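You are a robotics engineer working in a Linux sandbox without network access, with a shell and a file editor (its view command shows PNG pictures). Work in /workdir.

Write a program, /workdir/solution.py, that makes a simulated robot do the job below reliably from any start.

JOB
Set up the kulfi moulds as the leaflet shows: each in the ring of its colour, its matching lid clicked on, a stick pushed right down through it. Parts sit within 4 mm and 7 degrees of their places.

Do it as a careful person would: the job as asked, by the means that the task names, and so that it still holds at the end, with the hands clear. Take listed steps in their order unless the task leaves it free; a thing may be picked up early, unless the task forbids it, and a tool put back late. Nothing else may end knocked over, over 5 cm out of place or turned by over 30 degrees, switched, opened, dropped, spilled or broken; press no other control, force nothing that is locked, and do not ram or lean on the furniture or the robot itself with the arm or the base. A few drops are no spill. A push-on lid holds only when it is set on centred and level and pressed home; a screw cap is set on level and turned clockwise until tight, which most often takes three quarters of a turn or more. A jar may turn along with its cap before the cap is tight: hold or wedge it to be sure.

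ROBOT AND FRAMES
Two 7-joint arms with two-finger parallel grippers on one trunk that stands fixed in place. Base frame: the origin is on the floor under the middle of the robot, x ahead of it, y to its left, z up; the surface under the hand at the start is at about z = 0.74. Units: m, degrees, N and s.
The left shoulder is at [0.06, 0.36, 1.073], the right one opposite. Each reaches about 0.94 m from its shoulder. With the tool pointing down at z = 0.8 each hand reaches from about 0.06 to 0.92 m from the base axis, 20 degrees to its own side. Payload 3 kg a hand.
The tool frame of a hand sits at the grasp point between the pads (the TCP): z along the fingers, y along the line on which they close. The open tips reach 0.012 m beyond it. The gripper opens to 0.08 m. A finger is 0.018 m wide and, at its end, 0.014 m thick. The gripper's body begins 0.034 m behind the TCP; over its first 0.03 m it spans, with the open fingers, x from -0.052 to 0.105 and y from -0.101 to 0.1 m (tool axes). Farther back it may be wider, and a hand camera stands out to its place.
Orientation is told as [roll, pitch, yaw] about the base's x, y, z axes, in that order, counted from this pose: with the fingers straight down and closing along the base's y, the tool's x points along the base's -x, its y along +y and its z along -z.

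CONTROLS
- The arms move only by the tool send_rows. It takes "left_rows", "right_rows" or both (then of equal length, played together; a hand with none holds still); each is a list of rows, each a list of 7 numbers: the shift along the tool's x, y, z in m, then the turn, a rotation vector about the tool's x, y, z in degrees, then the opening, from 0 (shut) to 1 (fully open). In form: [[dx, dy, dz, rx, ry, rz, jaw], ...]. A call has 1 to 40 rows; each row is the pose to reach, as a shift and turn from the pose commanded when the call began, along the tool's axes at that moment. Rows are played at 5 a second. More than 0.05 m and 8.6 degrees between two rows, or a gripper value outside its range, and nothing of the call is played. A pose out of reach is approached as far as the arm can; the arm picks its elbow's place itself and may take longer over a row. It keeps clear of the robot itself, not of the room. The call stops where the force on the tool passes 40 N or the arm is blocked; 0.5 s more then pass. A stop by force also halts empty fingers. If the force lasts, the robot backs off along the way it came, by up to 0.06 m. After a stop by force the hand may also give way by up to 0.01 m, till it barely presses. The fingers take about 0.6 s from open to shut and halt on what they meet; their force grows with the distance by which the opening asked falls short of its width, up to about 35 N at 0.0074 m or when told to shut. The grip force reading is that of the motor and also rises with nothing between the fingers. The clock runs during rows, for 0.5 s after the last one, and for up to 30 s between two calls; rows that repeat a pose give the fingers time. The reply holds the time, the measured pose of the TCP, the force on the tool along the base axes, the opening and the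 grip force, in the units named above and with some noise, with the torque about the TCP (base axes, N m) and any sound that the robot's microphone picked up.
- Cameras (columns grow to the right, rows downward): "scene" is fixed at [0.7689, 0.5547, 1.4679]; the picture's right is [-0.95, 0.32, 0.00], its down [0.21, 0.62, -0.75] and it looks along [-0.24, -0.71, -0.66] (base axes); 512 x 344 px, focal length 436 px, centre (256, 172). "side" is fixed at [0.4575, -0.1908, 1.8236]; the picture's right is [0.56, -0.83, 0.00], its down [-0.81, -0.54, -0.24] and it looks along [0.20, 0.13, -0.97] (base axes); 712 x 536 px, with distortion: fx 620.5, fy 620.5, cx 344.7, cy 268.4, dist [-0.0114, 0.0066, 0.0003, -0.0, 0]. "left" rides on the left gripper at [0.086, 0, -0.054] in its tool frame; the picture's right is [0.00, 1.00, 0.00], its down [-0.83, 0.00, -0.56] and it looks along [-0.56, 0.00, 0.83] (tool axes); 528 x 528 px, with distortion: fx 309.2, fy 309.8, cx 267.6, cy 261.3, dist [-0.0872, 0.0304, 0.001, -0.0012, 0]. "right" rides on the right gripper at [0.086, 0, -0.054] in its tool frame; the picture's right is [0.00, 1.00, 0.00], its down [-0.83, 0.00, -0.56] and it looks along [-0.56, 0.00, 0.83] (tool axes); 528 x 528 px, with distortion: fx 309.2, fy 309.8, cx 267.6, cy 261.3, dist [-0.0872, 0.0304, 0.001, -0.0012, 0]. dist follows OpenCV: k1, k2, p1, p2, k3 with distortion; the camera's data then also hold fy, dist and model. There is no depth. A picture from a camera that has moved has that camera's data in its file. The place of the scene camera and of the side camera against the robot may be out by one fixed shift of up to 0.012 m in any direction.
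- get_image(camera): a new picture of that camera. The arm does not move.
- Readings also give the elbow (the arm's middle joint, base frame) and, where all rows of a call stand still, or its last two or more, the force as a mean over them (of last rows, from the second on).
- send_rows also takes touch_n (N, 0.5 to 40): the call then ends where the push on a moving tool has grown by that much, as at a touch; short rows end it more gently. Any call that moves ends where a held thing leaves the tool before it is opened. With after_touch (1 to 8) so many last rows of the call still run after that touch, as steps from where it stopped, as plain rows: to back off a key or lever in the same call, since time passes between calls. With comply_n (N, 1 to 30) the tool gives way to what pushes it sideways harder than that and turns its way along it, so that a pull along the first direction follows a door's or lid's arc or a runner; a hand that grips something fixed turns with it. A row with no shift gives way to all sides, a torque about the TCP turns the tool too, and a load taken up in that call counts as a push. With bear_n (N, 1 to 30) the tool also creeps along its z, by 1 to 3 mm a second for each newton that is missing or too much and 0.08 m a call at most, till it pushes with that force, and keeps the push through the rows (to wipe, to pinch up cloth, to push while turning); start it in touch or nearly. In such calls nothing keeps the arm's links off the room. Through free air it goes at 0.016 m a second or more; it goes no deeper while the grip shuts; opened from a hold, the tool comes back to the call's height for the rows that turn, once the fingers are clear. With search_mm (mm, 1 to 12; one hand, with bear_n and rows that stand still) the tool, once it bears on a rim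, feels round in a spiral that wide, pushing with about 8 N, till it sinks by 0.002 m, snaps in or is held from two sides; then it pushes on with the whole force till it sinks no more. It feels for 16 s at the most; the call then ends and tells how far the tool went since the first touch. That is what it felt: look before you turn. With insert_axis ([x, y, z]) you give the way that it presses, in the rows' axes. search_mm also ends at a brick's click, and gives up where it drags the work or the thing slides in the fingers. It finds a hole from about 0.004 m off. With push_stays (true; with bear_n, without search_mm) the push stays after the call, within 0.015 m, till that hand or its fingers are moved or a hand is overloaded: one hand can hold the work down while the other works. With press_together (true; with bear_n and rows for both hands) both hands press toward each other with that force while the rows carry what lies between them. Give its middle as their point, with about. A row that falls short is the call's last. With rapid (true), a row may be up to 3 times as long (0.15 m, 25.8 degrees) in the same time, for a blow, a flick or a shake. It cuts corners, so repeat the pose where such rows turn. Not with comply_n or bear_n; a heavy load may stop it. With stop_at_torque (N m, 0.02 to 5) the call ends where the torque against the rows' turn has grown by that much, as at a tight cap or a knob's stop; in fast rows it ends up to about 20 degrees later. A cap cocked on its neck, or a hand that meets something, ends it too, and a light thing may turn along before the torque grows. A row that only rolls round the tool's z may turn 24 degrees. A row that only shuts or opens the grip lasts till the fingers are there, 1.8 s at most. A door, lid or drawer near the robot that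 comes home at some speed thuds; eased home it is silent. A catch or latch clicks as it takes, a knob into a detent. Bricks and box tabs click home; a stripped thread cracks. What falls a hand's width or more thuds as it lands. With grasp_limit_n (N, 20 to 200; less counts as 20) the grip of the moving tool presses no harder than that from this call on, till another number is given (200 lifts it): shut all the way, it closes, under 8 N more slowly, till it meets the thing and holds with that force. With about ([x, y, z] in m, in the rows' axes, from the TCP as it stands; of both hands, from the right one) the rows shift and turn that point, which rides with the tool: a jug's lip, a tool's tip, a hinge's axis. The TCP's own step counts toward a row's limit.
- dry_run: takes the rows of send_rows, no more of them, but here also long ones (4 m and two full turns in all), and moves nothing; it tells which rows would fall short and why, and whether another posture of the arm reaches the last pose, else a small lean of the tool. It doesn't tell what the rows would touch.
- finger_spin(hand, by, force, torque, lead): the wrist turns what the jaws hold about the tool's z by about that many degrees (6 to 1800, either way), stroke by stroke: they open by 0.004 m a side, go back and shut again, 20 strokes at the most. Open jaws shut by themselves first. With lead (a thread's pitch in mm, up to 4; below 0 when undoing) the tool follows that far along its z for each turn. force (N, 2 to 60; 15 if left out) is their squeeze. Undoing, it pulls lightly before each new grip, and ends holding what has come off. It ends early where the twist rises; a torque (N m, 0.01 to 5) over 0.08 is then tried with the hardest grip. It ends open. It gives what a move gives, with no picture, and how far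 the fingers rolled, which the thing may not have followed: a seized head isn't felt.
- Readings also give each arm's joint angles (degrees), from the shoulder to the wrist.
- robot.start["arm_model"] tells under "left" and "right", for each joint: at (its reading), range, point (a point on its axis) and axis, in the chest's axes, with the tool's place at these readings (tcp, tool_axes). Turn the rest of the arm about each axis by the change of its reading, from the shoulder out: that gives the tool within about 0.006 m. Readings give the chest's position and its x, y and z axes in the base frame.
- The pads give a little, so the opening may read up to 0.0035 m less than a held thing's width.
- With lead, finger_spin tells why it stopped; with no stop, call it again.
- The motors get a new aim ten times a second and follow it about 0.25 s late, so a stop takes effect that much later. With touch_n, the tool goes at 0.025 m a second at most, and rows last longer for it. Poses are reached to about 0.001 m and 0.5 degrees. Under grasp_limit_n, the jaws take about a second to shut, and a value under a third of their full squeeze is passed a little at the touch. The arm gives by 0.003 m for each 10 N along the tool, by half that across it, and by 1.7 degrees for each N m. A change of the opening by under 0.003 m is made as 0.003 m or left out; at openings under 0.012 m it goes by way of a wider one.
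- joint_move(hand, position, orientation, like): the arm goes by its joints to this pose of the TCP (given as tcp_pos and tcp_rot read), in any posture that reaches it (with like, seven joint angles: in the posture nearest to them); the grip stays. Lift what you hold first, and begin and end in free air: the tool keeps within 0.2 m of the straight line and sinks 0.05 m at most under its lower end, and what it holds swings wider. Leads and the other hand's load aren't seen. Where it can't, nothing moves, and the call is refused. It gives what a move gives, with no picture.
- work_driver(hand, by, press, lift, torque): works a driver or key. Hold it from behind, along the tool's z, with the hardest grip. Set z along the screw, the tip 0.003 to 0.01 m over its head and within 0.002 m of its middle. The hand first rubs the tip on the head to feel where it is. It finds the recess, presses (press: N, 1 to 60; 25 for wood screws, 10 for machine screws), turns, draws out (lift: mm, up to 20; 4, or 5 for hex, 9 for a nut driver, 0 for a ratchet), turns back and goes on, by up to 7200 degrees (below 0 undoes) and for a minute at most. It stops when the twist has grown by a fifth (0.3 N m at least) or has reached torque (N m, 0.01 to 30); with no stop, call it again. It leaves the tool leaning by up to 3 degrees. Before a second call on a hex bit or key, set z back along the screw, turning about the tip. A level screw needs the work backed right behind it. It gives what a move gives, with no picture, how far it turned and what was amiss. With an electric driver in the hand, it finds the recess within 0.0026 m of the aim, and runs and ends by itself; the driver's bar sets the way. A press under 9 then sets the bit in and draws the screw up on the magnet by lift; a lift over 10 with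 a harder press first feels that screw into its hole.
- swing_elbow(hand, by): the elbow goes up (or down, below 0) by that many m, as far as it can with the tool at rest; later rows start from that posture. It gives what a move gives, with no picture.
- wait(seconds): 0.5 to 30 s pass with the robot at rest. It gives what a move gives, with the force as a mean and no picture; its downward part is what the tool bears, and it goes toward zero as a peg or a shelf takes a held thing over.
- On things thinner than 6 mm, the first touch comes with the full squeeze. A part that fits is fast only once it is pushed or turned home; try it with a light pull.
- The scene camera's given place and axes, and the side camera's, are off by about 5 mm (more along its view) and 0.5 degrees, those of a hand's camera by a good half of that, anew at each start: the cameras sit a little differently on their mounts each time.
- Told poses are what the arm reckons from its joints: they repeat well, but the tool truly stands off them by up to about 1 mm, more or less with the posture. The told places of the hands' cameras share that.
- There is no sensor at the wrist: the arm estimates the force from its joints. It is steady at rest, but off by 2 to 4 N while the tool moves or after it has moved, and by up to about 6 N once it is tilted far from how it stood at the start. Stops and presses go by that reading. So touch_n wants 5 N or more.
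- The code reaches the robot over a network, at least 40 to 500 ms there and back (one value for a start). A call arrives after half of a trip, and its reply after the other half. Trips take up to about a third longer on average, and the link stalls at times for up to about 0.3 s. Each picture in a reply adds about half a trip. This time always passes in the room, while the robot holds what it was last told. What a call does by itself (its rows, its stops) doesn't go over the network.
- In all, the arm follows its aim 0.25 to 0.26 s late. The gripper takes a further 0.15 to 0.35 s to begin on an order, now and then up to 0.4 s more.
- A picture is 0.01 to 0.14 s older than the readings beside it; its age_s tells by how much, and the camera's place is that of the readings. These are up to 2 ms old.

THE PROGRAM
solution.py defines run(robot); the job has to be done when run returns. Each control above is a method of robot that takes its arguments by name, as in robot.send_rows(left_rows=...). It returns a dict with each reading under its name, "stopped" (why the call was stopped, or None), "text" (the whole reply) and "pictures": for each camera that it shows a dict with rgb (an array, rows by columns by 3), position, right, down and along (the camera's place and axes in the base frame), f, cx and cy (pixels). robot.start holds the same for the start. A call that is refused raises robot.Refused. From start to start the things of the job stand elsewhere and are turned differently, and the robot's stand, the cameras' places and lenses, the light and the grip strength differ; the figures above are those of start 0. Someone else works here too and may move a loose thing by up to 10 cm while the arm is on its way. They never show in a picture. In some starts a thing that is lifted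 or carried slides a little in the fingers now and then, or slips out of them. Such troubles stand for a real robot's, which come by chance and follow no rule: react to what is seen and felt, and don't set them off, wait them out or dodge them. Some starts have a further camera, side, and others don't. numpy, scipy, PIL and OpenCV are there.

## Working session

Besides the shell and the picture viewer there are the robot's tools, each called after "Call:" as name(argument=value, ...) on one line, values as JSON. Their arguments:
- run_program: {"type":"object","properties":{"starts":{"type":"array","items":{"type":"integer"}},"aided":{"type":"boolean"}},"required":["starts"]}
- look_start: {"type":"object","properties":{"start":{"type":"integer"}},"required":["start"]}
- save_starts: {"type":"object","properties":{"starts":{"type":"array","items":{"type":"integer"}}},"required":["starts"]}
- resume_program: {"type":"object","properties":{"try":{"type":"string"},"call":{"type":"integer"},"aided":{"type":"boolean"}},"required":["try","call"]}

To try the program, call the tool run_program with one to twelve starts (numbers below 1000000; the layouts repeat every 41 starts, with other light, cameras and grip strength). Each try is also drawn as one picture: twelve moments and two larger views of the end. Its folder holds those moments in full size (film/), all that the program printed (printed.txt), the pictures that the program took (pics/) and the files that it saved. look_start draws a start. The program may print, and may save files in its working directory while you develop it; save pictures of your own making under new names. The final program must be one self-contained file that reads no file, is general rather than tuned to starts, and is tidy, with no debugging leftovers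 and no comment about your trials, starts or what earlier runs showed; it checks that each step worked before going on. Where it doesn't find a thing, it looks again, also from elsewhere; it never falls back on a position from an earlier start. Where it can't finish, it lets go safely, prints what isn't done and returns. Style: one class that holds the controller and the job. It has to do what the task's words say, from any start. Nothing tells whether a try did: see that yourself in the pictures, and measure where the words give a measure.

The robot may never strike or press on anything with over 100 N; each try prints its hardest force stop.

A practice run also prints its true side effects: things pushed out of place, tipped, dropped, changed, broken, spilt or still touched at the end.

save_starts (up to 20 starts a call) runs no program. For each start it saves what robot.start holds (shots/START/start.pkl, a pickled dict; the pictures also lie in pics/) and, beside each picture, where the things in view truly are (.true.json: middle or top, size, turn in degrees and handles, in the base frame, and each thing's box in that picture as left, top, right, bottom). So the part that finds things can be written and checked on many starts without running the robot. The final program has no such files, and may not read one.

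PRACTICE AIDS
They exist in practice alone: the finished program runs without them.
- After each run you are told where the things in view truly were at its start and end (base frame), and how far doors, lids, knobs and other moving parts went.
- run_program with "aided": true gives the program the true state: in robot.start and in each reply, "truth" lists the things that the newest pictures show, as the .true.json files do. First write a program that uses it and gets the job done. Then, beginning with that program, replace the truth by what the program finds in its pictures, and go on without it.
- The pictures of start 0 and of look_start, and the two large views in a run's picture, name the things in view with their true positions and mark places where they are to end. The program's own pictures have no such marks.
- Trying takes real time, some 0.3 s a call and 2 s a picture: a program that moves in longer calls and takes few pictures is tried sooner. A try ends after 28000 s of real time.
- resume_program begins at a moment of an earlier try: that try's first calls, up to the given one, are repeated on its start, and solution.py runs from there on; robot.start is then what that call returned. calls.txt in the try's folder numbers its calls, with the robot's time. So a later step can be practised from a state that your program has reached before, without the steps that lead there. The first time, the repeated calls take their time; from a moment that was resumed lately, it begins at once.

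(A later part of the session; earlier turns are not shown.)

View /workdir/view/a.png

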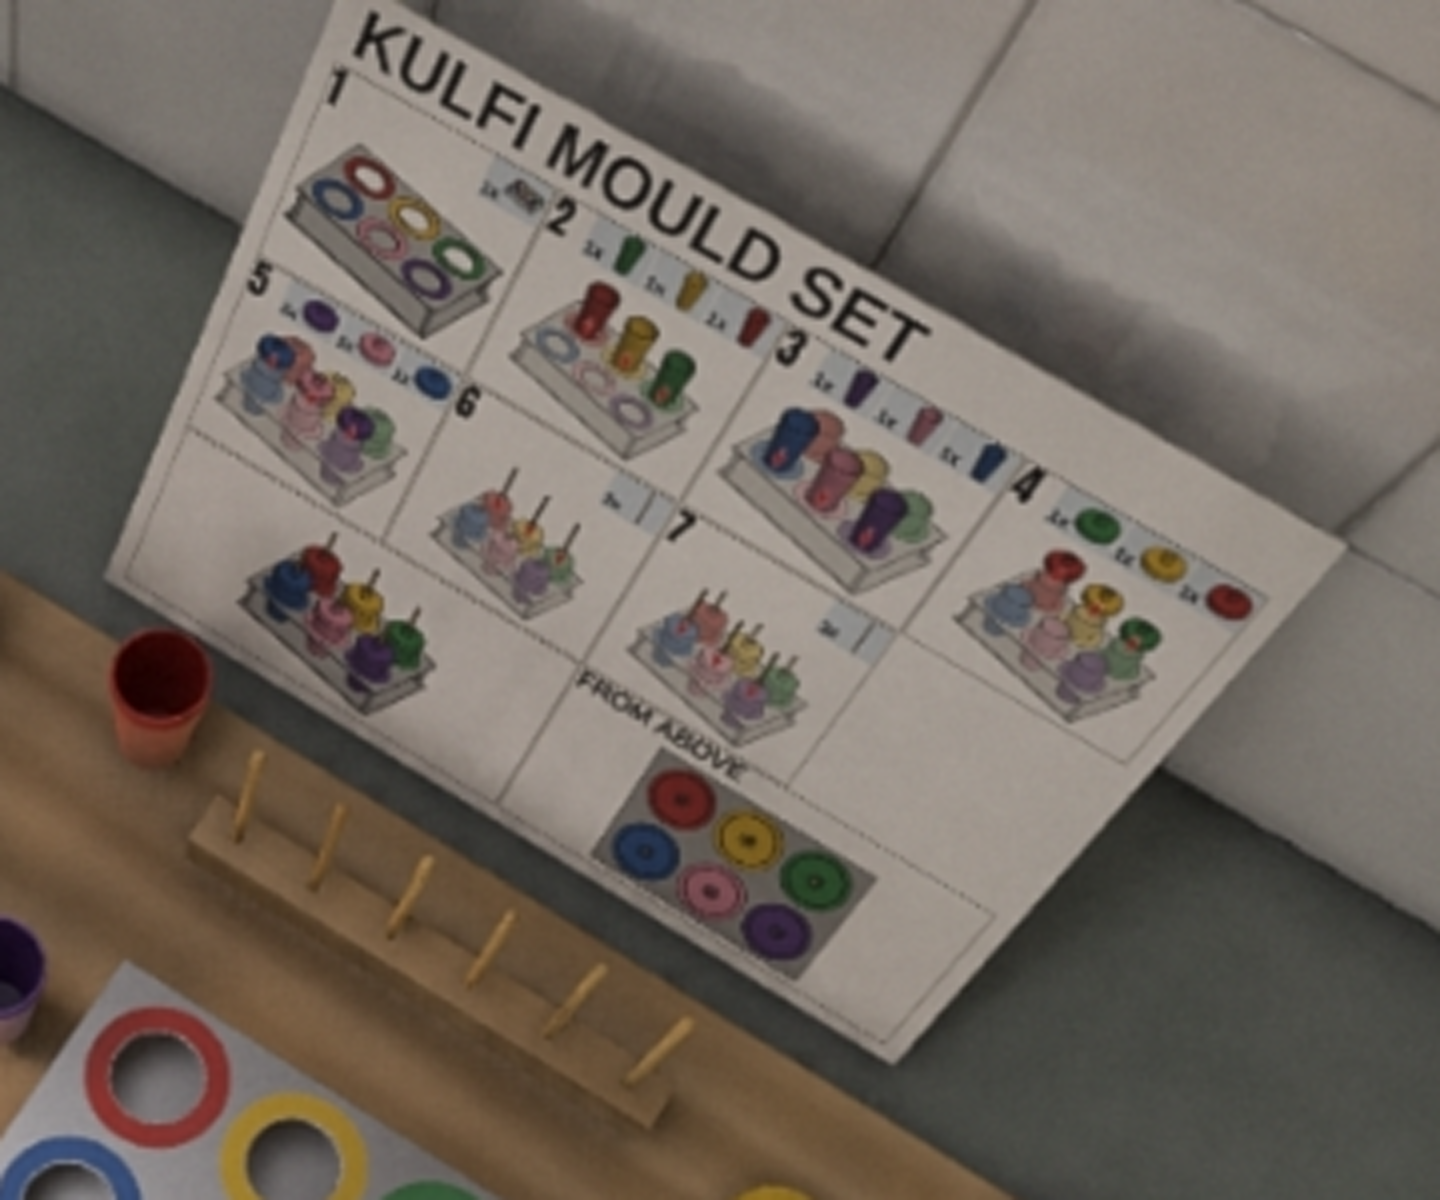

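View /workdir/view/b.png

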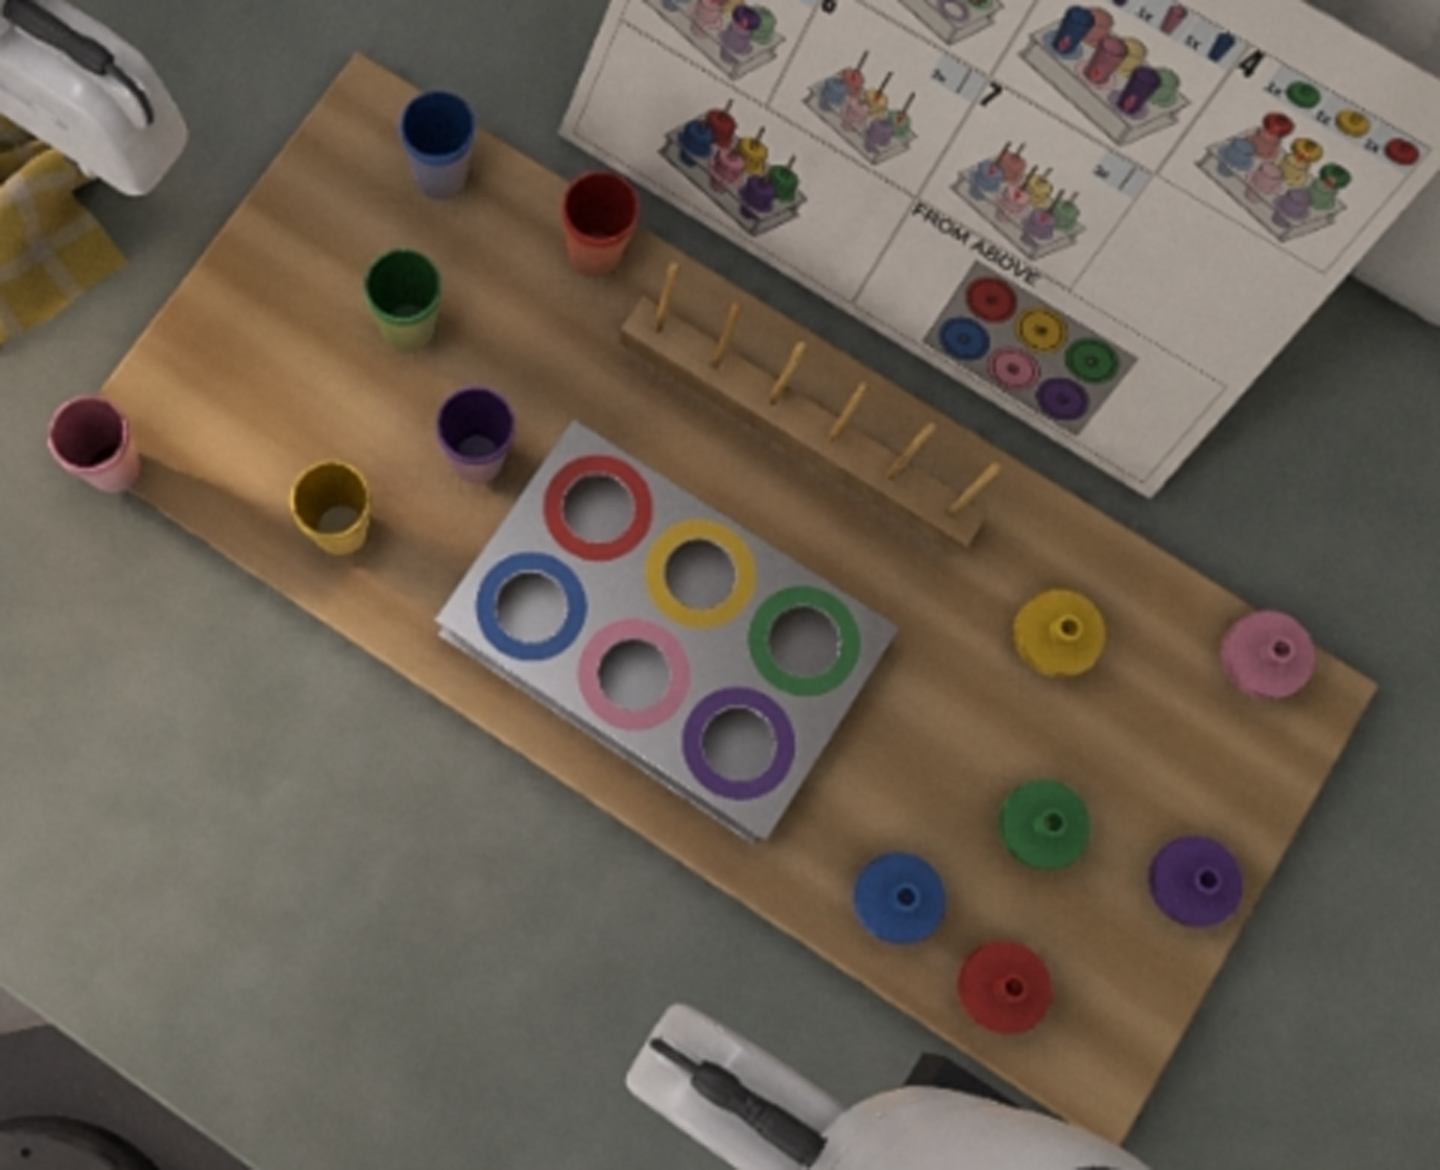

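View /workdir/view/c.png

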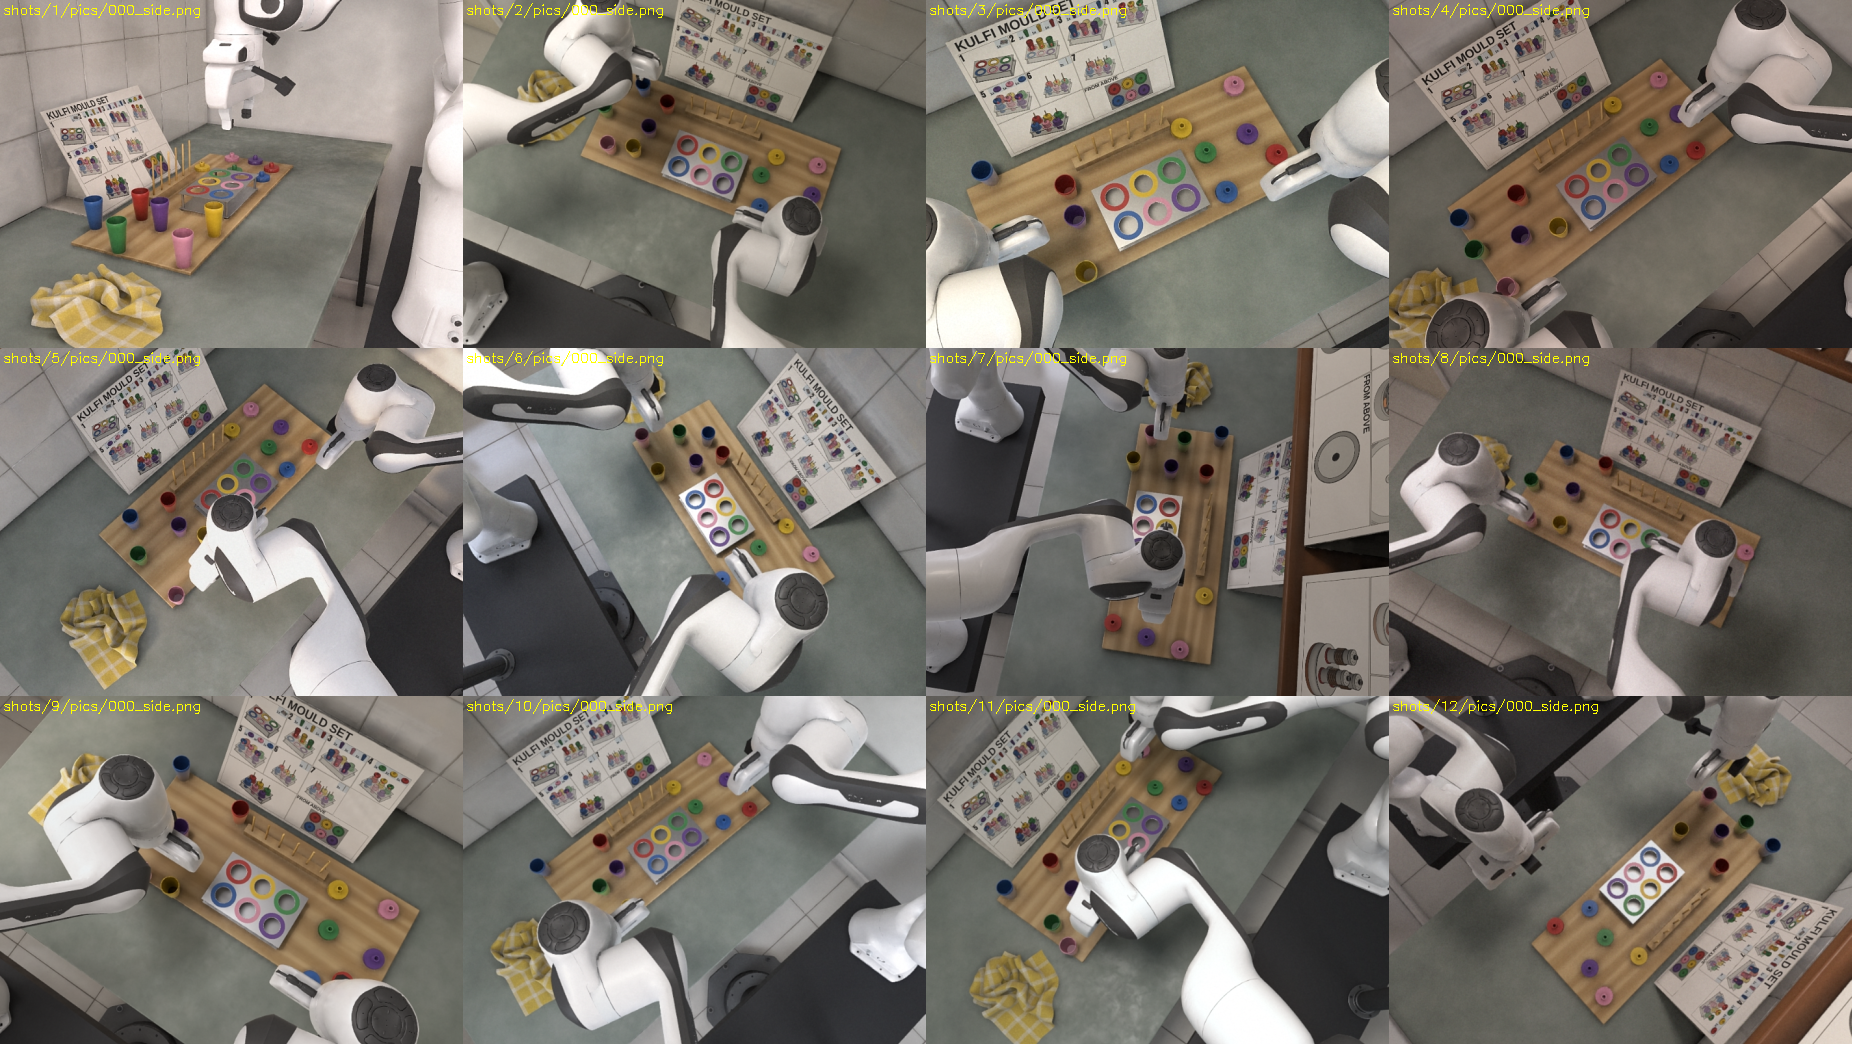

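```bash
cd /workdir; python3 - <<'E'
import json,glob,pickle,numpy as np
from collections import defaultdict
D=defaultdict(list)
for s in range(40):
    st=pickle.load(open(f'shots/{s}/start.pkl','rb'))
    T=json.load(open(f'shots/{s}/pics/000_scene.true.json'))['things']
    sticks=[t for t in T if 'stick' in t['name']]
    print(s, list(st['pictures'].keys()), st['left_tcp_pos'],st['left_tcp_rot'],st['right_tcp_pos'],st['right_tcp_rot'],st['chest position'],len(T), sticks[0]['centre'],sticks[-1]['centre'],sticks[0]['yaw'])
    for t in T: D[t['name']].append(t['centre']+t['size']+[t['tilt']]+t['foot_top_z'])
for k,v in D.items():
    v=np.array(v); print(k,len(v),v.min(0),v.max(0))
E
```

```text
0 ['scene', 'right', 'left', 'side'] [0.6495, 0.2076, 1.0586] [0.0, 0.0, 0.0] [0.4685, -0.344, 1.0707] [0.0, 0.0, -0.1] [-0.0, 0.0, 1.073] 16 [0.816, -0.06, 0.811] [0.816, -0.26, 0.811] -90.0
1 ['scene', 'right', 'left', 'side'] [0.4584, 0.2995, 1.0536] [-0.1, -0.1, 0.1] [0.6216, -0.1047, 1.102] [0.0, 0.0, 0.1] [0.0, 0.0, 1.073] 16 [0.765, 0.14, 0.812] [0.765, -0.06, 0.812] -90.0
2 ['scene', 'right', 'left', 'side'] [0.6854, 0.138, 1.091] [0.0, 0.0, 0.0] [0.4638, -0.3287, 1.0143] [0.0, 0.0, 0.1] [-0.0, -0.0001, 1.073] 16 [0.766, -0.01, 0.811] [0.766, -0.21, 0.811] -90.0
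3 ['scene', 'right', 'left', 'side'] [0.574, 0.2338, 1.0402] [0.0, 0.0, 0.0] [0.476, -0.2672, 1.0947] [0.0, 0.0, 0.0] [-0.0001, -0.0001, 1.073] 16 [0.765, 0.04, 0.812] [0.765, -0.16, 0.812] -90.0
4 ['scene', 'right', 'left', 'side'] [0.4962, 0.3103, 1.0422] [0.0, 0.0, 0.0] [0.6019, -0.2508, 1.0156] [0.0, 0.0, 0.0] [0.0001, 0.0001, 1.0729] 16 [0.815, 0.09, 0.812] [0.815, -0.11, 0.812] -90.0
5 ['scene', 'right', 'left', 'side'] [0.4976, 0.1989, 1.0567] [0.0, 0.0, 0.0] [0.499, -0.2098, 1.0097] [0.0, 0.0, 0.0] [-0.0001, 0.0, 1.0731] 16 [0.815, 0.09, 0.812] [0.815, -0.11, 0.812] -90.0
6 ['scene', 'right', 'left', 'side'] [0.5496, 0.3241, 1.0468] [0.0, 0.0, 0.0] [0.5227, -0.1991, 1.0826] [-0.1, 0.1, -0.1] [0.0001, -0.0, 1.073] 16 [0.765, 0.14, 0.812] [0.765, -0.06, 0.812] -90.0
7 ['scene', 'right', 'left', 'side'] [0.6055, 0.3011, 0.9984] [0.0, 0.0, 0.0] [0.6524, -0.1591, 1.071] [0.0, 0.0, 0.1] [-0.0001, 0.0001, 1.0729] 16 [0.765, 0.14, 0.812] [0.765, -0.06, 0.812] -90.0
8 ['scene', 'right', 'left', 'side'] [0.5251, 0.1613, 1.104] [0.0, 0.0, 0.0] [0.5826, -0.3063, 1.1027] [0.0, 0.0, 0.1] [0.0001, -0.0, 1.073] 16 [0.815, -0.01, 0.812] [0.815, -0.21, 0.812] -90.0
9 ['scene', 'right', 'left', 'side'] [0.5575, 0.1447, 1.0166] [0.0, 0.0, 0.0] [0.4656, -0.2632, 1.0651] [0.1, 0.0, -0.1] [-0.0001, 0.0001, 1.0732] 16 [0.765, 0.04, 0.812] [0.765, -0.16, 0.812] -90.0
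10 ['scene', 'right', 'left', 'side'] [0.4988, 0.2195, 1.0556] [0.0, 0.1, -0.1] [0.566, -0.2742, 1.0859] [-0.1, 0.1, 0.1] [0.0, 0.0001, 1.0729] 16 [0.815, 0.04, 0.812] [0.815, -0.16, 0.812] -90.0
11 ['scene', 'right', 'left', 'side'] [0.4838, 0.217, 1.0701] [0.0, 0.0, 0.0] [0.6558, -0.1738, 1.0413] [0.0, 0.0, 0.1] [-0.0001, 0.0, 1.0729] 16 [0.765, 0.09, 0.812] [0.765, -0.11, 0.812] -90.0
12 ['scene', 'right', 'left', 'side'] [0.62, 0.2019, 1.0525] [0.0, 0.0, 0.0] [0.4637, -0.2592, 1.0197] [0.0, 0.0, 0.0] [-0.0002, 0.0001, 1.0731] 16 [0.815, 0.04, 0.812] [0.815, -0.16, 0.812] -90.0
13 ['scene', 'right', 'left', 'side'] [0.5128, 0.2398, 1.0237] [0.0, 0.0, 0.0] [0.6246, -0.2127, 1.096] [0.0, 0.0, 0.0] [-0.0001, 0.0001, 1.073] 16 [0.815, 0.09, 0.812] [0.815, -0.11, 0.812] -90.0
14 ['scene', 'right', 'left', 'side'] [0.5724, 0.3161, 1.0712] [0.0, 0.0, 0.0] [0.5251, -0.2, 0.9983] [0.0, 0.0, -0.1] [-0.0001, -0.0001, 1.0731] 16 [0.765, 0.14, 0.812] [0.765, -0.06, 0.812] -90.0
15 ['scene', 'right', 'left', 'side'] [0.4446, 0.2597, 1.0826] [0.0, 0.0, 0.0] [0.5953, -0.2353, 1.0027] [0.0, 0.0, 0.1] [0.0003, 0.0001, 1.073] 16 [0.815, 0.09, 0.812] [0.815, -0.11, 0.812] -90.0
16 ['scene', 'right', 'left', 'side'] [0.529, 0.3013, 0.9977] [0.0, 0.0, 0.0] [0.6704, -0.1778, 1.0325] [0.0, 0.0, 0.0] [-0.0, -0.0, 1.073] 16 [0.765, 0.14, 0.812] [0.765, -0.06, 0.812] -90.0
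17 ['scene', 'right', 'left', 'side'] [0.579, 0.1716, 1.0028] [0.0, 0.1, 0.0] [0.5887, -0.2478, 1.0184] [0.0, 0.0, 0.1] [-0.0, -0.0, 1.0732] 16 [0.766, 0.04, 0.811] [0.766, -0.16, 0.811] -90.0
18 ['scene', 'right', 'left', 'side'] [0.5864, 0.3211, 1.0481] [0.1, 0.0, 0.0] [0.4867, -0.178, 1.0452] [0.0, 0.1, -0.1] [0.0, -0.0001, 1.073] 16 [0.765, 0.09, 0.812] [0.765, -0.11, 0.812] -90.0
19 ['scene', 'right', 'left', 'side'] [0.5685, 0.205, 1.0094] [0.0, 0.1, 0.0] [0.5356, -0.247, 1.05] [0.0, 0.0, 0.1] [-0.0, -0.0, 1.073] 16 [0.765, 0.04, 0.812] [0.765, -0.16, 0.812] -90.0
20 ['scene', 'right', 'left', 'side'] [0.4778, 0.25, 1.0826] [0.0, 0.1, 0.1] [0.5621, -0.2316, 1.0525] [-0.1, 0.0, 0.2] [-0.0001, -0.0002, 1.0731] 16 [0.765, 0.14, 0.812] [0.765, -0.06, 0.812] -90.0
21 ['scene', 'right', 'left', 'side'] [0.558, 0.1523, 1.0394] [0.0, 0.0, 0.0] [0.4581, -0.3072, 1.0255] [0.0, 0.0, 0.0] [0.0001, 0.0001, 1.0731] 16 [0.765, -0.06, 0.812] [0.765, -0.26, 0.812] -90.0
22 ['scene', 'right', 'left', 'side'] [0.5268, 0.2582, 1.0092] [0.0, 0.0, 0.0] [0.5994, -0.1446, 1.0009] [0.0, 0.0, 0.0] [-0.0001, -0.0, 1.0732] 16 [0.765, 0.14, 0.812] [0.765, -0.06, 0.812] -90.0
23 ['scene', 'right', 'left', 'side'] [0.5959, 0.2293, 1.0261] [0.0, 0.0, -0.1] [0.6232, -0.1701, 1.0408] [0.0, 0.0, 0.0] [0.0002, 0.0, 1.0731] 16 [0.815, 0.09, 0.812] [0.815, -0.11, 0.812] -90.0
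24 ['scene', 'right', 'left', 'side'] [0.6523, 0.1985, 1.0552] [0.0, 0.0, 0.0] [0.47, -0.2814, 1.0791] [-0.1, 0.2, 0.2] [0.0, 0.0002, 1.073] 16 [0.815, -0.06, 0.812] [0.815, -0.26, 0.812] -90.0
25 ['scene', 'right', 'left', 'side'] [0.4994, 0.2316, 1.0019] [0.0, 0.0, 0.1] [0.4963, -0.1597, 1.016] [0.0, 0.0, 0.0] [0.0001, 0.0003, 1.073] 16 [0.815, 0.09, 0.812] [0.815, -0.11, 0.812] -90.0
26 ['scene', 'right', 'left', 'side'] [0.4783, 0.2633, 1.0401] [0.0, 0.0, -0.1] [0.5318, -0.2503, 1.0523] [0.0, 0.0, 0.1] [-0.0001, -0.0001, 1.0731] 16 [0.815, 0.09, 0.812] [0.815, -0.11, 0.812] -90.0
27 ['scene', 'right', 'left', 'side'] [0.5585, 0.3473, 1.0067] [0.0, 0.0, 0.0] [0.605, -0.1592, 1.0312] [0.0, 0.0, 0.1] [-0.0001, -0.0001, 1.073] 16 [0.765, 0.14, 0.812] [0.765, -0.06, 0.812] -90.0
28 ['scene', 'right', 'left', 'side'] [0.5731, 0.3766, 1.0225] [0.0, 0.0, -0.1] [0.6393, -0.207, 1.0003] [0.0, 0.0, 0.0] [-0.0001, -0.0001, 1.0731] 16 [0.765, 0.14, 0.812] [0.765, -0.06, 0.812] -90.0
29 ['scene', 'right', 'left', 'side'] [0.6185, 0.2058, 1.02] [0.0, -0.1, 0.0] [0.4429, -0.2896, 1.0863] [0.0, 0.0, 0.0] [0.0, 0.0, 1.0729] 16 [0.766, -0.01, 0.811] [0.766, -0.21, 0.811] -90.0
30 ['scene', 'right', 'left', 'side'] [0.5316, 0.2914, 1.0053] [0.0, 0.0, 0.0] [0.5302, -0.2782, 1.0549] [0.0, 0.0, 0.0] [-0.0001, -0.0, 1.0731] 16 [0.815, 0.09, 0.812] [0.815, -0.11, 0.812] -90.0
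31 ['scene', 'right', 'left', 'side'] [0.6102, 0.2738, 1.0107] [0.0, 0.0, 0.0] [0.4891, -0.1938, 1.0216] [0.1, 0.0, 0.0] [0.0002, -0.0001, 1.0729] 16 [0.766, 0.04, 0.811] [0.766, -0.16, 0.811] -90.0
32 ['scene', 'right', 'left', 'side'] [0.4806, 0.1994, 1.0119] [0.0, 0.0, -0.1] [0.5584, -0.2638, 1.0891] [0.0, 0.0, 0.0] [-0.0001, -0.0002, 1.073] 16 [0.765, 0.04, 0.812] [0.765, -0.16, 0.812] -90.0
33 ['scene', 'right', 'left', 'side'] [0.4995, 0.1395, 1.0834] [0.0, 0.0, 0.0] [0.55, -0.2768, 1.0443] [0.0, 0.0, 0.1] [-0.0, -0.0, 1.0729] 16 [0.765, 0.04, 0.812] [0.765, -0.16, 0.812] -90.0
34 ['scene', 'right', 'left', 'side'] [0.5586, 0.2107, 1.0694] [0.0, 0.0, 0.0] [0.5907, -0.2893, 1.0243] [0.0, 0.0, 0.0] [-0.0002, -0.0, 1.0731] 16 [0.815, -0.01, 0.812] [0.815, -0.21, 0.812] -90.0
35 ['scene', 'right', 'left', 'side'] [0.633, 0.2257, 1.052] [0.0, 0.0, 0.0] [0.5744, -0.276, 1.033] [0.0, 0.1, 0.1] [0.0001, -0.0, 1.073] 16 [0.815, 0.04, 0.812] [0.815, -0.16, 0.812] -90.0
36 ['scene', 'right', 'left', 'side'] [0.5076, 0.2153, 1.1045] [0.0, 0.0, 0.0] [0.6233, -0.2844, 1.018] [0.0, 0.0, 0.1] [-0.0001, -0.0, 1.073] 16 [0.815, 0.09, 0.812] [0.815, -0.11, 0.812] -90.0
37 ['scene', 'right', 'left', 'side'] [0.6399, 0.2049, 1.0256] [0.0, 0.0, 0.1] [0.6128, -0.2395, 1.074] [0.0, 0.0, 0.0] [-0.0002, 0.0001, 1.0732] 16 [0.765, 0.04, 0.812] [0.765, -0.16, 0.812] -90.0
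38 ['scene', 'right', 'left', 'side'] [0.5595, 0.3056, 1.0988] [0.0, 0.0, 0.0] [0.5077, -0.1345, 1.0797] [0.0, 0.0, 0.0] [-0.0001, -0.0, 1.0727] 16 [0.765, 0.14, 0.812] [0.765, -0.06, 0.812] -90.0
39 ['scene', 'right', 'left', 'side'] [0.5627, 0.1948, 0.9954] [0.0, 0.0, 0.1] [0.5316, -0.2087, 1.0174] [0.0, 0.0, 0.0] [0.0, -0.0, 1.0731] 16 [0.815, 0.09, 0.812] [0.815, -0.11, 0.812] -90.0
red mould 40 [0.714 0.001 0.786 0.044 0.044 0.075 0.    0.749 0.824] [0.85  0.237 0.786 0.044 0.044 0.075 0.    0.749 0.824]
bamboo stick 240 [ 0.765 -0.26   0.811  0.005  0.005  0.125  0.     0.749  0.874] [0.816 0.14  0.812 0.005 0.005 0.125 1.    0.749 0.874]
yellow mould 40 [0.522 0.03  0.786 0.044 0.044 0.075 0.    0.749 0.824] [0.642 0.274 0.786 0.044 0.044 0.075 0.    0.749 0.824]
green mould 40 [0.627 0.068 0.786 0.044 0.044 0.075 0.    0.749 0.824] [0.772 0.388 0.786 0.044 0.044 0.075 0.    0.749 0.824]
blue mould 40 [0.699 0.107 0.786 0.044 0.044 0.075 0.    0.749 0.824] [0.87  0.39  0.786 0.044 0.044 0.075 0.    0.749 0.824]
pink mould 40 [0.523 0.104 0.786 0.044 0.044 0.075 0.    0.749 0.824] [0.638 0.385 0.786 0.044 0.044 0.075 0.    0.749 0.824]
purple mould 40 [ 0.627 -0.012  0.786  0.044  0.044  0.075  0.     0.749  0.824] [0.731 0.261 0.786 0.044 0.044 0.075 0.    0.749 0.824]
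red mould lid 40 [ 0.527 -0.46   0.761  0.05   0.05   0.025  0.     0.749  0.774] [ 0.664 -0.226  0.761  0.05   0.05   0.025  0.     0.749  0.774]
yellow mould lid 40 [ 0.72  -0.35   0.761  0.05   0.05   0.025  0.     0.749  0.774] [ 0.859 -0.108  0.761  0.05   0.05   0.025  0.     0.749  0.774]
green mould lid 40 [ 0.631 -0.397  0.761  0.05   0.05   0.025  0.     0.749  0.774] [ 0.725 -0.118  0.761  0.05   0.05   0.025  0.     0.749  0.774]
blue mould lid 40 [ 0.522 -0.35   0.761  0.05   0.05   0.025  0.     0.749  0.774] [ 0.623 -0.135  0.761  0.05   0.05   0.025  0.     0.749  0.774]
```

```bash
cd /workdir; python3 - <<'E'
import cv2
im=cv2.imread('/workdir/shots/1/pics/000_side.png')
cv2.imwrite('/workdir/view/a.png',cv2.resize(im[120:440,50:480],None,fx=3.5,fy=3.5,interpolation=cv2.INTER_CUBIC))
E
```

```text
(no output)
```

View /workdir/view/a.png

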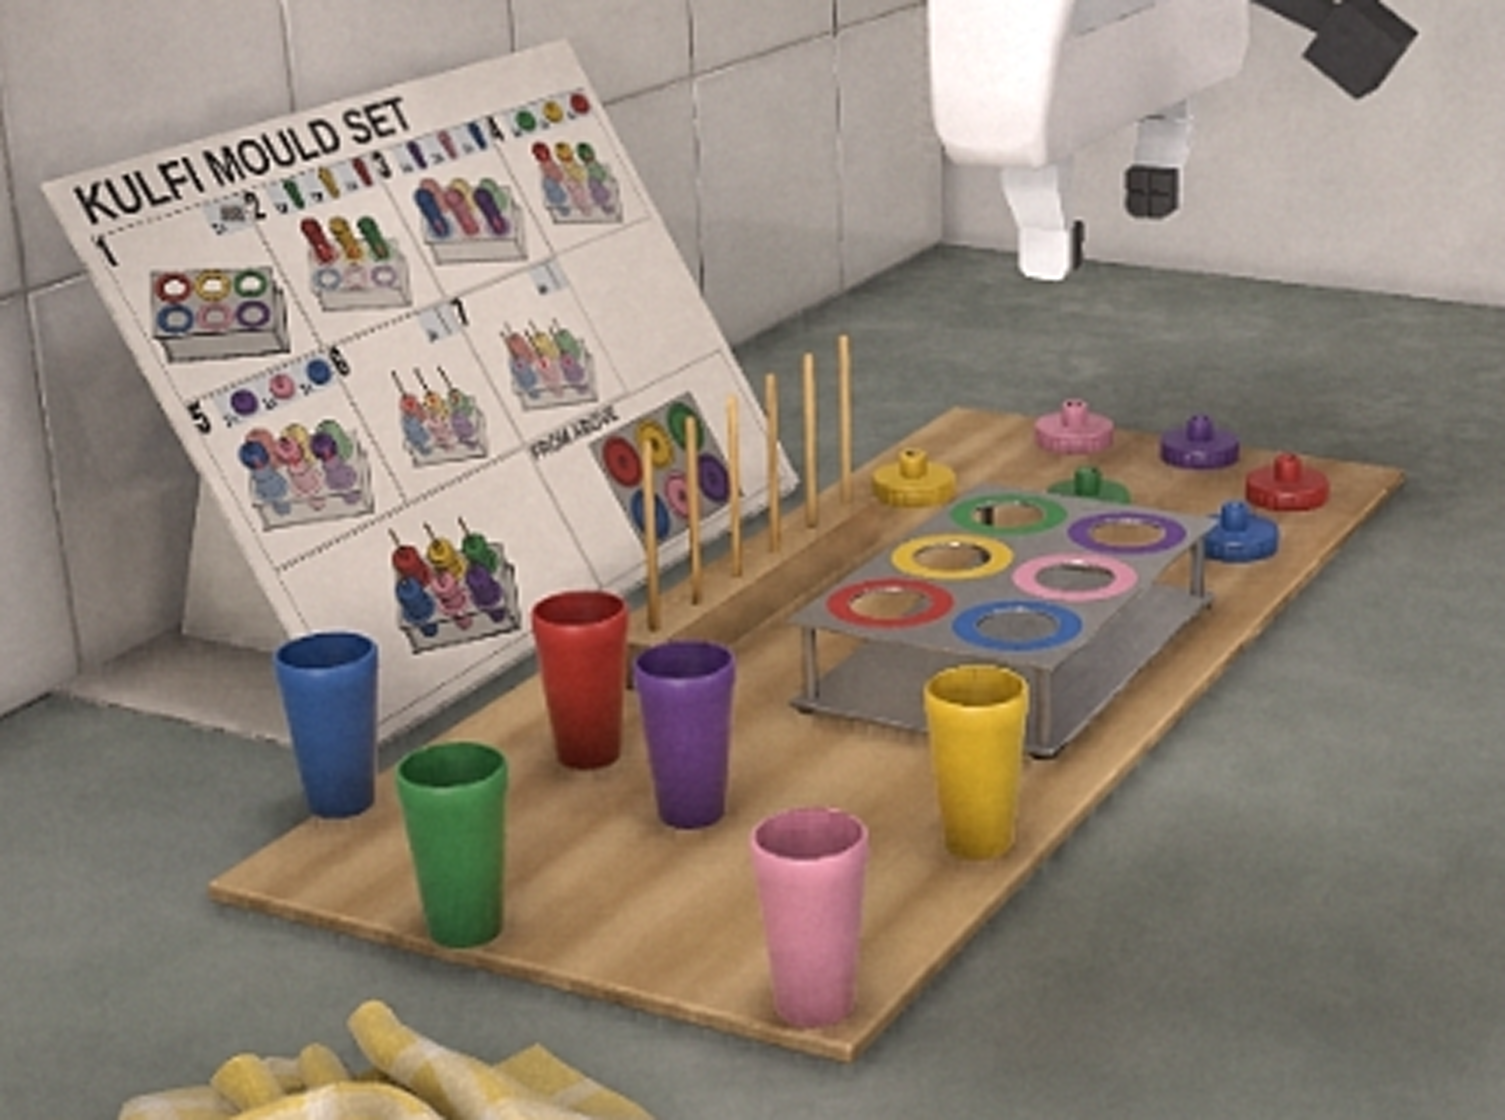

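```bash
cd /workdir; cat > tools/base.py <<'E'
import numpy as np, time, pickle
from scipy.spatial.transform import Rotation as Rot
R0=np.diag([-1.,1.,-1.])
def rot_of(rpy): return Rot.from_euler('xyz',rpy,degrees=True).as_matrix()@R0
def orient(yaw,tilt=0.):
    return Rot.from_euler('z',yaw,degrees=True).as_matrix()@Rot.from_euler('y',-tilt,degrees=True).as_matrix()@R0
class B:
    def __init__(s,robot):
        s.r=robot; s.last=robot.start; s.jaw={'left':1.,'right':1.}; s.n=0
    def pose(s,h): return np.array(s.last[h+'_tcp_pos']),rot_of(s.last[h+'_tcp_rot'])
    def move(s,h,p,R=None,jaw=None,step=0.03,turn=8.,hold=0,**kw):
        p0,R0_=s.pose(h)
        if R is None: R=R0_
        if jaw is None: jaw=s.jaw[h]
        s.jaw[h]=jaw
        d=R0_.T@(np.array(p)-p0); w=Rot.from_matrix(R0_.T@R).as_rotvec(degrees=True)
        n=int(max(1,np.ceil(np.linalg.norm(d)/step),np.ceil(np.linalg.norm(w)/turn)))
        rows=[[*(d*k/n),*(w*k/n),jaw] for k in range(1,n+1)]
        rows+= [rows[-1]]*hold
        rows=[[float(x) for x in r] for r in rows]
        t=time.time()
        s.last=s.r.send_rows(**{h+'_rows':rows},**kw)
        p1,R1=s.pose(h)
        print('move',h,np.round(p,4),'n',n,'err',np.round((p1-p)*1000,1),np.round(Rot.from_matrix(R1@R.T).as_rotvec(degrees=True),2),'t',s.last['time_s'],'stop',s.last['stopped'],'F',s.last[h+'_contact_force'],'w',s.last[h+'_grip_width'],s.last[h+'_grasp_force'],'q',s.last[h+'_joint angles'],list(s.last.get('pictures',{})),'real %.1f'%(time.time()-t))
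        return s.last
    def pic(s,c):
        t=time.time()
        r=s.r.get_image(camera=c)
        print('pic',c,'real %.1f'%(time.time()-t), r.get('time_s'))
        s.n+=1
        pickle.dump((r,s.last if 'pictures' not in s.last else {k:v for k,v in s.last.items() if k!='pictures'}),open(f'shot_{s.n:03d}_{c}.pkl','wb'))
        return r
E
cat tools/base.py > solution.py; cat >> solution.py <<'E'
def run(robot):
    b=B(robot)
    r=b.move('right',[0.68,-0.16,0.92],orient(0)); print(r['text']); print(r.keys())
    r=b.pic('right'); print(r['text']); print(r.keys())
    b.move('right',[0.68,-0.16,0.92],orient(0)); 
    b.move('right',[0.68,-0.16,0.86],orient(0)); b.pic('right')
    b.move('right',[0.62,-0.36,0.86],orient(0)); b.pic('right')
    b.move('right',[0.616,-0.35,0.80],orient(0)); b.pic('right')
    b.move('right',[0.616,-0.35,0.92],orient(0))
    b.move('right',[0.76,-0.16,0.92],orient(0,15)); b.pic('right')
    b.move('right',[0.55,-0.15,1.0],orient(0,0))
    b.move('left',[0.616,0.03,1.0],orient(0,0)) if 0 else None
    b.move('left',[0.55,0.15,1.0],orient(-90,0))
    b.move('left',[0.55,0.08,1.0],orient(-90,50)); b.pic('left')
    b.move('right',[0.55,-0.15,1.0],orient(90,0)); b.pic('left')
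    b.move('right',[0.55,-0.15,1.0],orient(90,0),jaw=0.0,hold=4); b.pic('left'); b.pic('right')
    b.move('right',[0.55,-0.15,1.0],orient(-90,0)) if 0 else None
    b.move('left',[0.55,0.15,1.0],orient(-90,0))
    b.move('left',[0.572,0.163,0.88],orient(0,0)); b.pic('left')
    b.move('left',[0.572,0.163,1.0],orient(0,0))
E
```

```text
(no output)
```

Call:
run_program(starts=[0], aided=true)

```text
start 0: the program ran to its end; ended at 38 s after 25 calls; force stops 0; side effects: none; picture: runs/003_start0/film.png
truly, at the start (base frame, m): red mould middle [0.843, 0.001, 0.786], turned 79.0 degrees; bamboo stick middle [0.816, -0.06, 0.811], turned -90.0 degrees; yellow mould middle [0.616, 0.03, 0.786], turned -90.0 degrees; bamboo stick middle [0.816, -0.1, 0.811], turned -90.0 degrees; green mould middle [0.741, 0.068, 0.786], turned -20.0 degrees; bamboo stick middle [0.816, -0.14, 0.811], turned -90.0 degrees; blue mould middle [0.833, 0.107, 0.786], turned 21.0 degrees; bamboo stick middle [0.816, -0.18, 0.811], turned -90.0 degrees; pink mould middle [0.572, 0.163, 0.786], turned -26.0 degrees; bamboo stick middle [0.816, -0.22, 0.811], turned -90.0 degrees; purple mould middle [0.696, -0.012, 0.786], turned -76.0 degrees; bamboo stick middle [0.816, -0.26, 0.811], turned -90.0 degrees; red mould lid middle [0.607, -0.423, 0.761], turned -147.0 degrees; yellow mould lid middle [0.796, -0.35, 0.761], turned -90.0 degrees; green mould lid middle [0.696, -0.397, 0.761], turned -75.0 degrees; blue mould lid middle [0.616, -0.35, 0.761], turned -90.0 degrees
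truly, at the end (base frame, m): red mould middle [0.843, 0.001, 0.786], turned 79.0 degrees; bamboo stick middle [0.816, -0.06, 0.811], turned -90.0 degrees; yellow mould middle [0.616, 0.03, 0.786], turned -90.0 degrees; bamboo stick middle [0.816, -0.1, 0.811], turned -90.0 degrees; green mould middle [0.741, 0.068, 0.786], turned -20.0 degrees; bamboo stick middle [0.816, -0.14, 0.811], turned -90.0 degrees; blue mould middle [0.833, 0.107, 0.786], turned 21.0 degrees; bamboo stick middle [0.816, -0.18, 0.811], turned -90.0 degrees; pink mould middle [0.572, 0.163, 0.786], turned -26.0 degrees; bamboo stick middle [0.816, -0.22, 0.811], turned -90.0 degrees; purple mould middle [0.696, -0.012, 0.786], turned -76.0 degrees; bamboo stick middle [0.816, -0.26, 0.811], turned -90.0 degrees; red mould lid middle [0.607, -0.423, 0.761], turned -147.0 degrees; yellow mould lid middle [0.796, -0.35, 0.761], turned -90.0 degrees; green mould lid middle [0.696, -0.397, 0.761], turned -75.0 degrees; blue mould lid middle [0.616, -0.35, 0.761], turned -90.0 degrees
ve right [ 0.68 -0.16  0.86] n 3 err [ 0.4  0.2 -0.1] [ 0.   0.  -0.1] t 7.1 stop None F [-0.2, 0.3, 0.0] w 0.08 0.0 q [11.4, 33.5, 7.0, 103.9, -5.7, 43.0, 21.6] [] real 1.2
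pic right real 0.9 None
move right [ 0.62 -0.36  0.86] n 7 err [ 0.  -0.2  0.1] [ 0.2 -0.1  0.5] t 9.6 stop None F [-1.1, 0.8, 1.3] w 0.08 0.1 q [-4.5, 20.7, 4.3, 125.4, -2.4, 33.8, 1.0] [] real 1.9
pic right real 0.8 None
move right [ 0.616 -0.35   0.8  ] n 3 err [ 0.5 -0.4 -0.5] [ 0.1 -0.1  0. ] t 11.3 stop None F [0.6, 0.4, 0.3] w 0.08 0.2 q [-2.8, 28.3, 3.5, 125.0, -3.6, 26.7, 3.5] [] real 1.2
pic right real 0.9 None
move right [ 0.616 -0.35   0.92 ] n 5 err [-0.2  0.6  0.6] [-0.4  0.1  0. ] t 13.4 stop None F [-0.4, 0.8, 0.0] w 0.08 0.0 q [-3.0, 13.3, 4.2, 125.4, -2.1, 41.4, 2.7] [] real 1.3
move right [ 0.76 -0.16  0.92] n 8 err [ 1.5 -0.4 -0.3] [ 0.   0.2 -0.2] t 15.9 stop None F [-1.3, 1.7, 0.2] w 0.08 0.1 q [13.0, 34.8, 3.8, 95.7, -10.6, 35.8, 24.0] [] real 2.0
pic right real 0.8 None
move right [ 0.55 -0.15  1.  ] n 8 err [-0.7 -0.1  0. ] [ 0.1 -0.1  0.2] t 18.7 stop None F [-0.8, 0.3, 0.7] w 0.08 0.1 q [13.7, 2.1, 9.5, 127.1, -0.4, 50.6, 23.3] [] real 2.1
move left [0.55 0.15 1.  ] n 12 err [-0.2 -0.3  0.5] [ 0.2 -0.1 -0.3] t 21.9 stop None F [0.8, 1.2, -0.1] w 0.08 0.1 q [10.7, 2.3, 12.7, 126.8, -1.0, 50.9, -66.3] [] real 2.7
move left [0.55 0.08 1.  ] n 7 err [1.  0.5 0.1] [ 0.   -0.13  0.65] t 24.0 stop None F [1.2, 1.6, -0.9] w 0.08 0.0 q [6.3, 5.2, 13.9, 130.1, 68.9, 48.8, -119.8] [] real 1.9
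pic left real 1.0 None
move right [ 0.55 -0.15  1.  ] n 12 err [-0.4 -0.2 -0.9] [-0.1 -0.   0.2] t 27.5 stop None F [0.3, 1.0, -0.5] w 0.08 0.1 q [11.9, 2.4, 11.4, 126.9, -0.8, 50.8, -66.4] [] real 2.8
pic left real 0.8 None
move right [ 0.55 -0.15  1.  ] n 1 err [0.9 0.4 0.1] [-0.1  0.  -0.5] t 29.7 stop None F [0.2, 0.5, -0.7] w 0.0 27.1 q [11.9, 2.6, 11.4, 126.6, -0.8, 50.9, -65.8] [] real 1.5
pic left real 1.0 None
pic right real 1.0 None
move left [0.55 0.15 1.  ] n 7 err [ 0.4 -0.4 -0.4] [-0.1  0.2 -0.4] t 32.6 stop None F [-0.6, 0.2, -0.4] w 0.08 0.1 q [10.7, 2.5, 12.5, 126.6, -0.4, 51.0, -66.9] [] real 1.7
move left [0.572 0.163 0.88 ] n 12 err [-0.2  0.4 -0.4] [-0.1 -0.1  0.1] t 35.8 stop None F [0.6, 1.3, 0.8] w 0.08 0.0 q [17.2, 16.8, 3.8, 127.9, -1.7, 35.3, 22.3] [] real 2.6
pic left real 0.9 None
move left [0.572 0.163 1.   ] n 5 err [-0.3  0.1  0.7] [-0.1 -0.1  0.2] t 38.0 stop None F [0.8, 0.3, -1.7] w 0.08 0.0 q [16.7, 4.6, 4.4, 123.8, -0.3, 51.5, 21.5] [] real 1.7
```

```bash
cd /workdir; ls -R runs/003_start0 | head -80; head -c 3500 runs/003_start0/printed.txt; cat runs/003_start0/calls.txt | head -8
```

```text
runs/003_start0:
calls.txt
film
film.png
pics
printed.txt
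shot_001_right.pkl
shot_002_right.pkl
shot_003_right.pkl
shot_004_right.pkl
shot_005_right.pkl
shot_006_left.pkl
shot_007_left.pkl
shot_008_left.pkl
shot_009_right.pkl
shot_010_left.pkl
solution.py

runs/003_start0/film:
00_0s.png
01_6s.png
02_6s.png
03_11s.png
04_19s.png
05_19s.png
06_24s.png
07_24s.png
08_30s.png
09_36s.png
10_36s.png
11_38s.png

runs/003_start0/pics:
000_left.json
000_left.png
000_right.json
000_right.png
000_scene.json
000_scene.png
000_side.json
000_side.png
002_right.json
002_right.png
006_right.json
006_right.png
008_right.json
008_right.png
011_right.json
011_right.png
014_right.json
014_right.png
020_left.json
020_left.png
022_left.json
022_left.png
025_left.json
025_left.png
026_right.json
026_right.png
030_left.json
030_left.png
move right [ 0.68 -0.16  0.92] n 11 err [-0.3 -0.8 -0.5] [ 0.   0.  -0.1] t 3.6 stop None F [-0.4, -0.4, 1.0] w 0.08 0.1 q [10.8, 27.6, 7.7, 103.4, -4.8, 49.3, 20.9] [] real 2.9
time_s: 3.6
left_tcp_pos: [0.6494, 0.2076, 1.0585]
left_tcp_rot: [0.0, 0.0, 0.1]
left_contact_force: [0.3, 0.5, -0.1]
left_ft_torque: [-0.01, 0.06, -0.11]
left_grip_width: 0.08
left_grasp_force: 0.0
left_joint angles: [10.4, 11.1, 4.4, 106.1, -1.0, 62.9, 15.2]
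left_elbow: [0.1978, 0.328, 1.367]
right_tcp_pos: [0.6797, -0.1608, 0.9195]
right_tcp_rot: [0.0, 0.0, -0.1]
right_contact_force: [-0.4, -0.4, 1.0]
right_ft_torque: [0.15, 0.11, 0.32]
right_grip_width: 0.08
right_grasp_force: 0.1
right_joint angles: [10.8, 27.6, 7.7, 103.4, -4.8, 49.3, 20.9]
right_elbow: [0.2731, -0.3079, 1.3151]
right joints allow a turn about the tool's z of: [130.0, -260.0]
chest position: [-0.0, 0.0, 1.073]
chest axes: [[1.0, 0.0, 0.0], [0.0, 1.0, 0.0], [0.0, 0.0, 1.0]]
dict_keys(['stopped', 'text', 'time_s', 'left_tcp_pos', 'left_tcp_rot', 'left_contact_force', 'left_ft_torque', 'left_grip_width', 'left_grasp_force', 'left_joint angles', 'left_elbow', 'right_tcp_pos', 'right_tcp_rot', 'right_contact_force', 'right_ft_torque', 'right_grip_width', 'right_grasp_force', 'right_joint angles', 'right_elbow', "right joints allow a turn about the tool's z of", 'chest position', 'chest axes', 'truth', 'pictures'])
pic right real 1.0 None
taken
dict_keys(['stopped', 'text', 'taken', 'truth', 'pictures'])
move right [ 0.68 -0.16  0.92] n 1 err [0.1 0.2 0.3] [ 0.   0.  -0.1] t 5.7 stop None F [-1.1, -0.1, 0.1] w 0.08 0.1 q [10.9, 27.7, 7.8, 103.2, -4.8, 49.4, 21.0] [] real 1.7
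move right [ 0.68 -0.16  0.86] n 3 err [ 0.4  0.2 -0.1] [ 0.   0.  -0.1] t 7.1 stop None F [-0.2, 0.3, 0.0] w 0.08 0.0 q [11.4, 33.5, 7.0, 103.9, -5.7, 43.0, 21.6] [] real 1.2
pic right real 0.9 None
move right [ 0.62 -0.36  0.86] n 7 err [ 0.  -0.2  0.1] [ 0.2 -0.1  0.5] t 9.6 stop None F [-1.1, 0.8, 1.3] w 0.08 0.1 q [-4.5, 20.7, 4.3, 125.4, -2.4, 33.8, 1.0] [] real 1.9
pic right real 0.8 None
move right [ 0.616 -0.35   0.8  ] n 3 err [ 0.5 -0.4 -0.5] [ 0.1 -0.1  0. ] t 11.3 stop None F [0.6, 0.4, 0.3] w 0.08 0.2 q [-2.8, 28.3, 3.5, 125.0, -3.6, 26.7, 3.5] [] real 1.2
pic right real 0.9 None
move right [ 0.616 -0.35   0.92 ] n 5 err [-0.2  0.6  0.6] [-0.4  0.1  0. ] t 13.4 stop None F [-0.4, 0.8, 0.0] w 0.08 0.0 q [-3.0, 13.3, 4.2, 125.4, -2.1, 41.4, 2.7] [] real 1.3
move right [ 0.76 -0.16  0.92] n 8 err [ 1.5 -0.4 -0.3] [ 0.   0.2 -0.2] t 15.9 stop None F [-1.3, 1.7, 0.2] w 0.08 0.1 q [13.0, 34.8, 3.8, 95.7, -10.6, 35.8, 24.0] [] real 2.0
pic right real 0.8 None
move right [ 0.55 -0.15  1.  ] n 8 err [-0.7 -0.1  0. ] [ 0.1 -0.1  0.2] t 18.7 stop None F [-0.8, 0.3, 0.7] w 0.08 0.1 q [13.7, 2.1, 9.5, 127.1, -0.4, 50.6, 23.3] [] real 2.1
move left [0.55 0.15 1.  ] n 12 err [-0.2 -0.3  0.5] [ 0.2 -0.1 -0.3] t 21.9 stop None F [0.8, 1.2, -0.1] w 0.08 0.1 q [10.7, 2.3, 12.7, 126.8, -1.0, 50.9, -66.3] [] real 2.7
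move left [0.55 0.08 1.  ] n 7 err [1.  0.5 0.1] [ 0.   -0.13  0.65] t 24.0 stop None F [1.2, 1.6, -0.9] w 0.08 0.0 q [6.3, 5.2, 13.9, 130.1, 68.9, 48.8, -119.8] [] real 1.9
pic left real 1.0 None
move right [ 0.55 -0.15  1.  ] n 12 err [-0.4 -0.2 -0.9] [-0.1 -0.   0.2] t 27.5 stop None F [0.3, 1.0, -0.5] w 0.08 0.1 q [11.9, 2.4, 11.4, 126.9, -0.8, 50.8, -66.4] [] real 2.8
pic left real 0.8 None
move right [ 0.55 -0.15  1.  ] n 1 err [0.9 0.4 0.1] [-0.1  0.  -0.5] t 29.7 stop None F [0.2, 0.5, -0.7] w 0.0 27.1 q [11.9,1 3.6 s send_rows
2 3.9 s get_image
3 5.7 s send_rows
4 7.1 s send_rows
5 7.3 s get_image
6 9.6 s send_rows
7 9.8 s get_image
8 11.3 s send_rows
```

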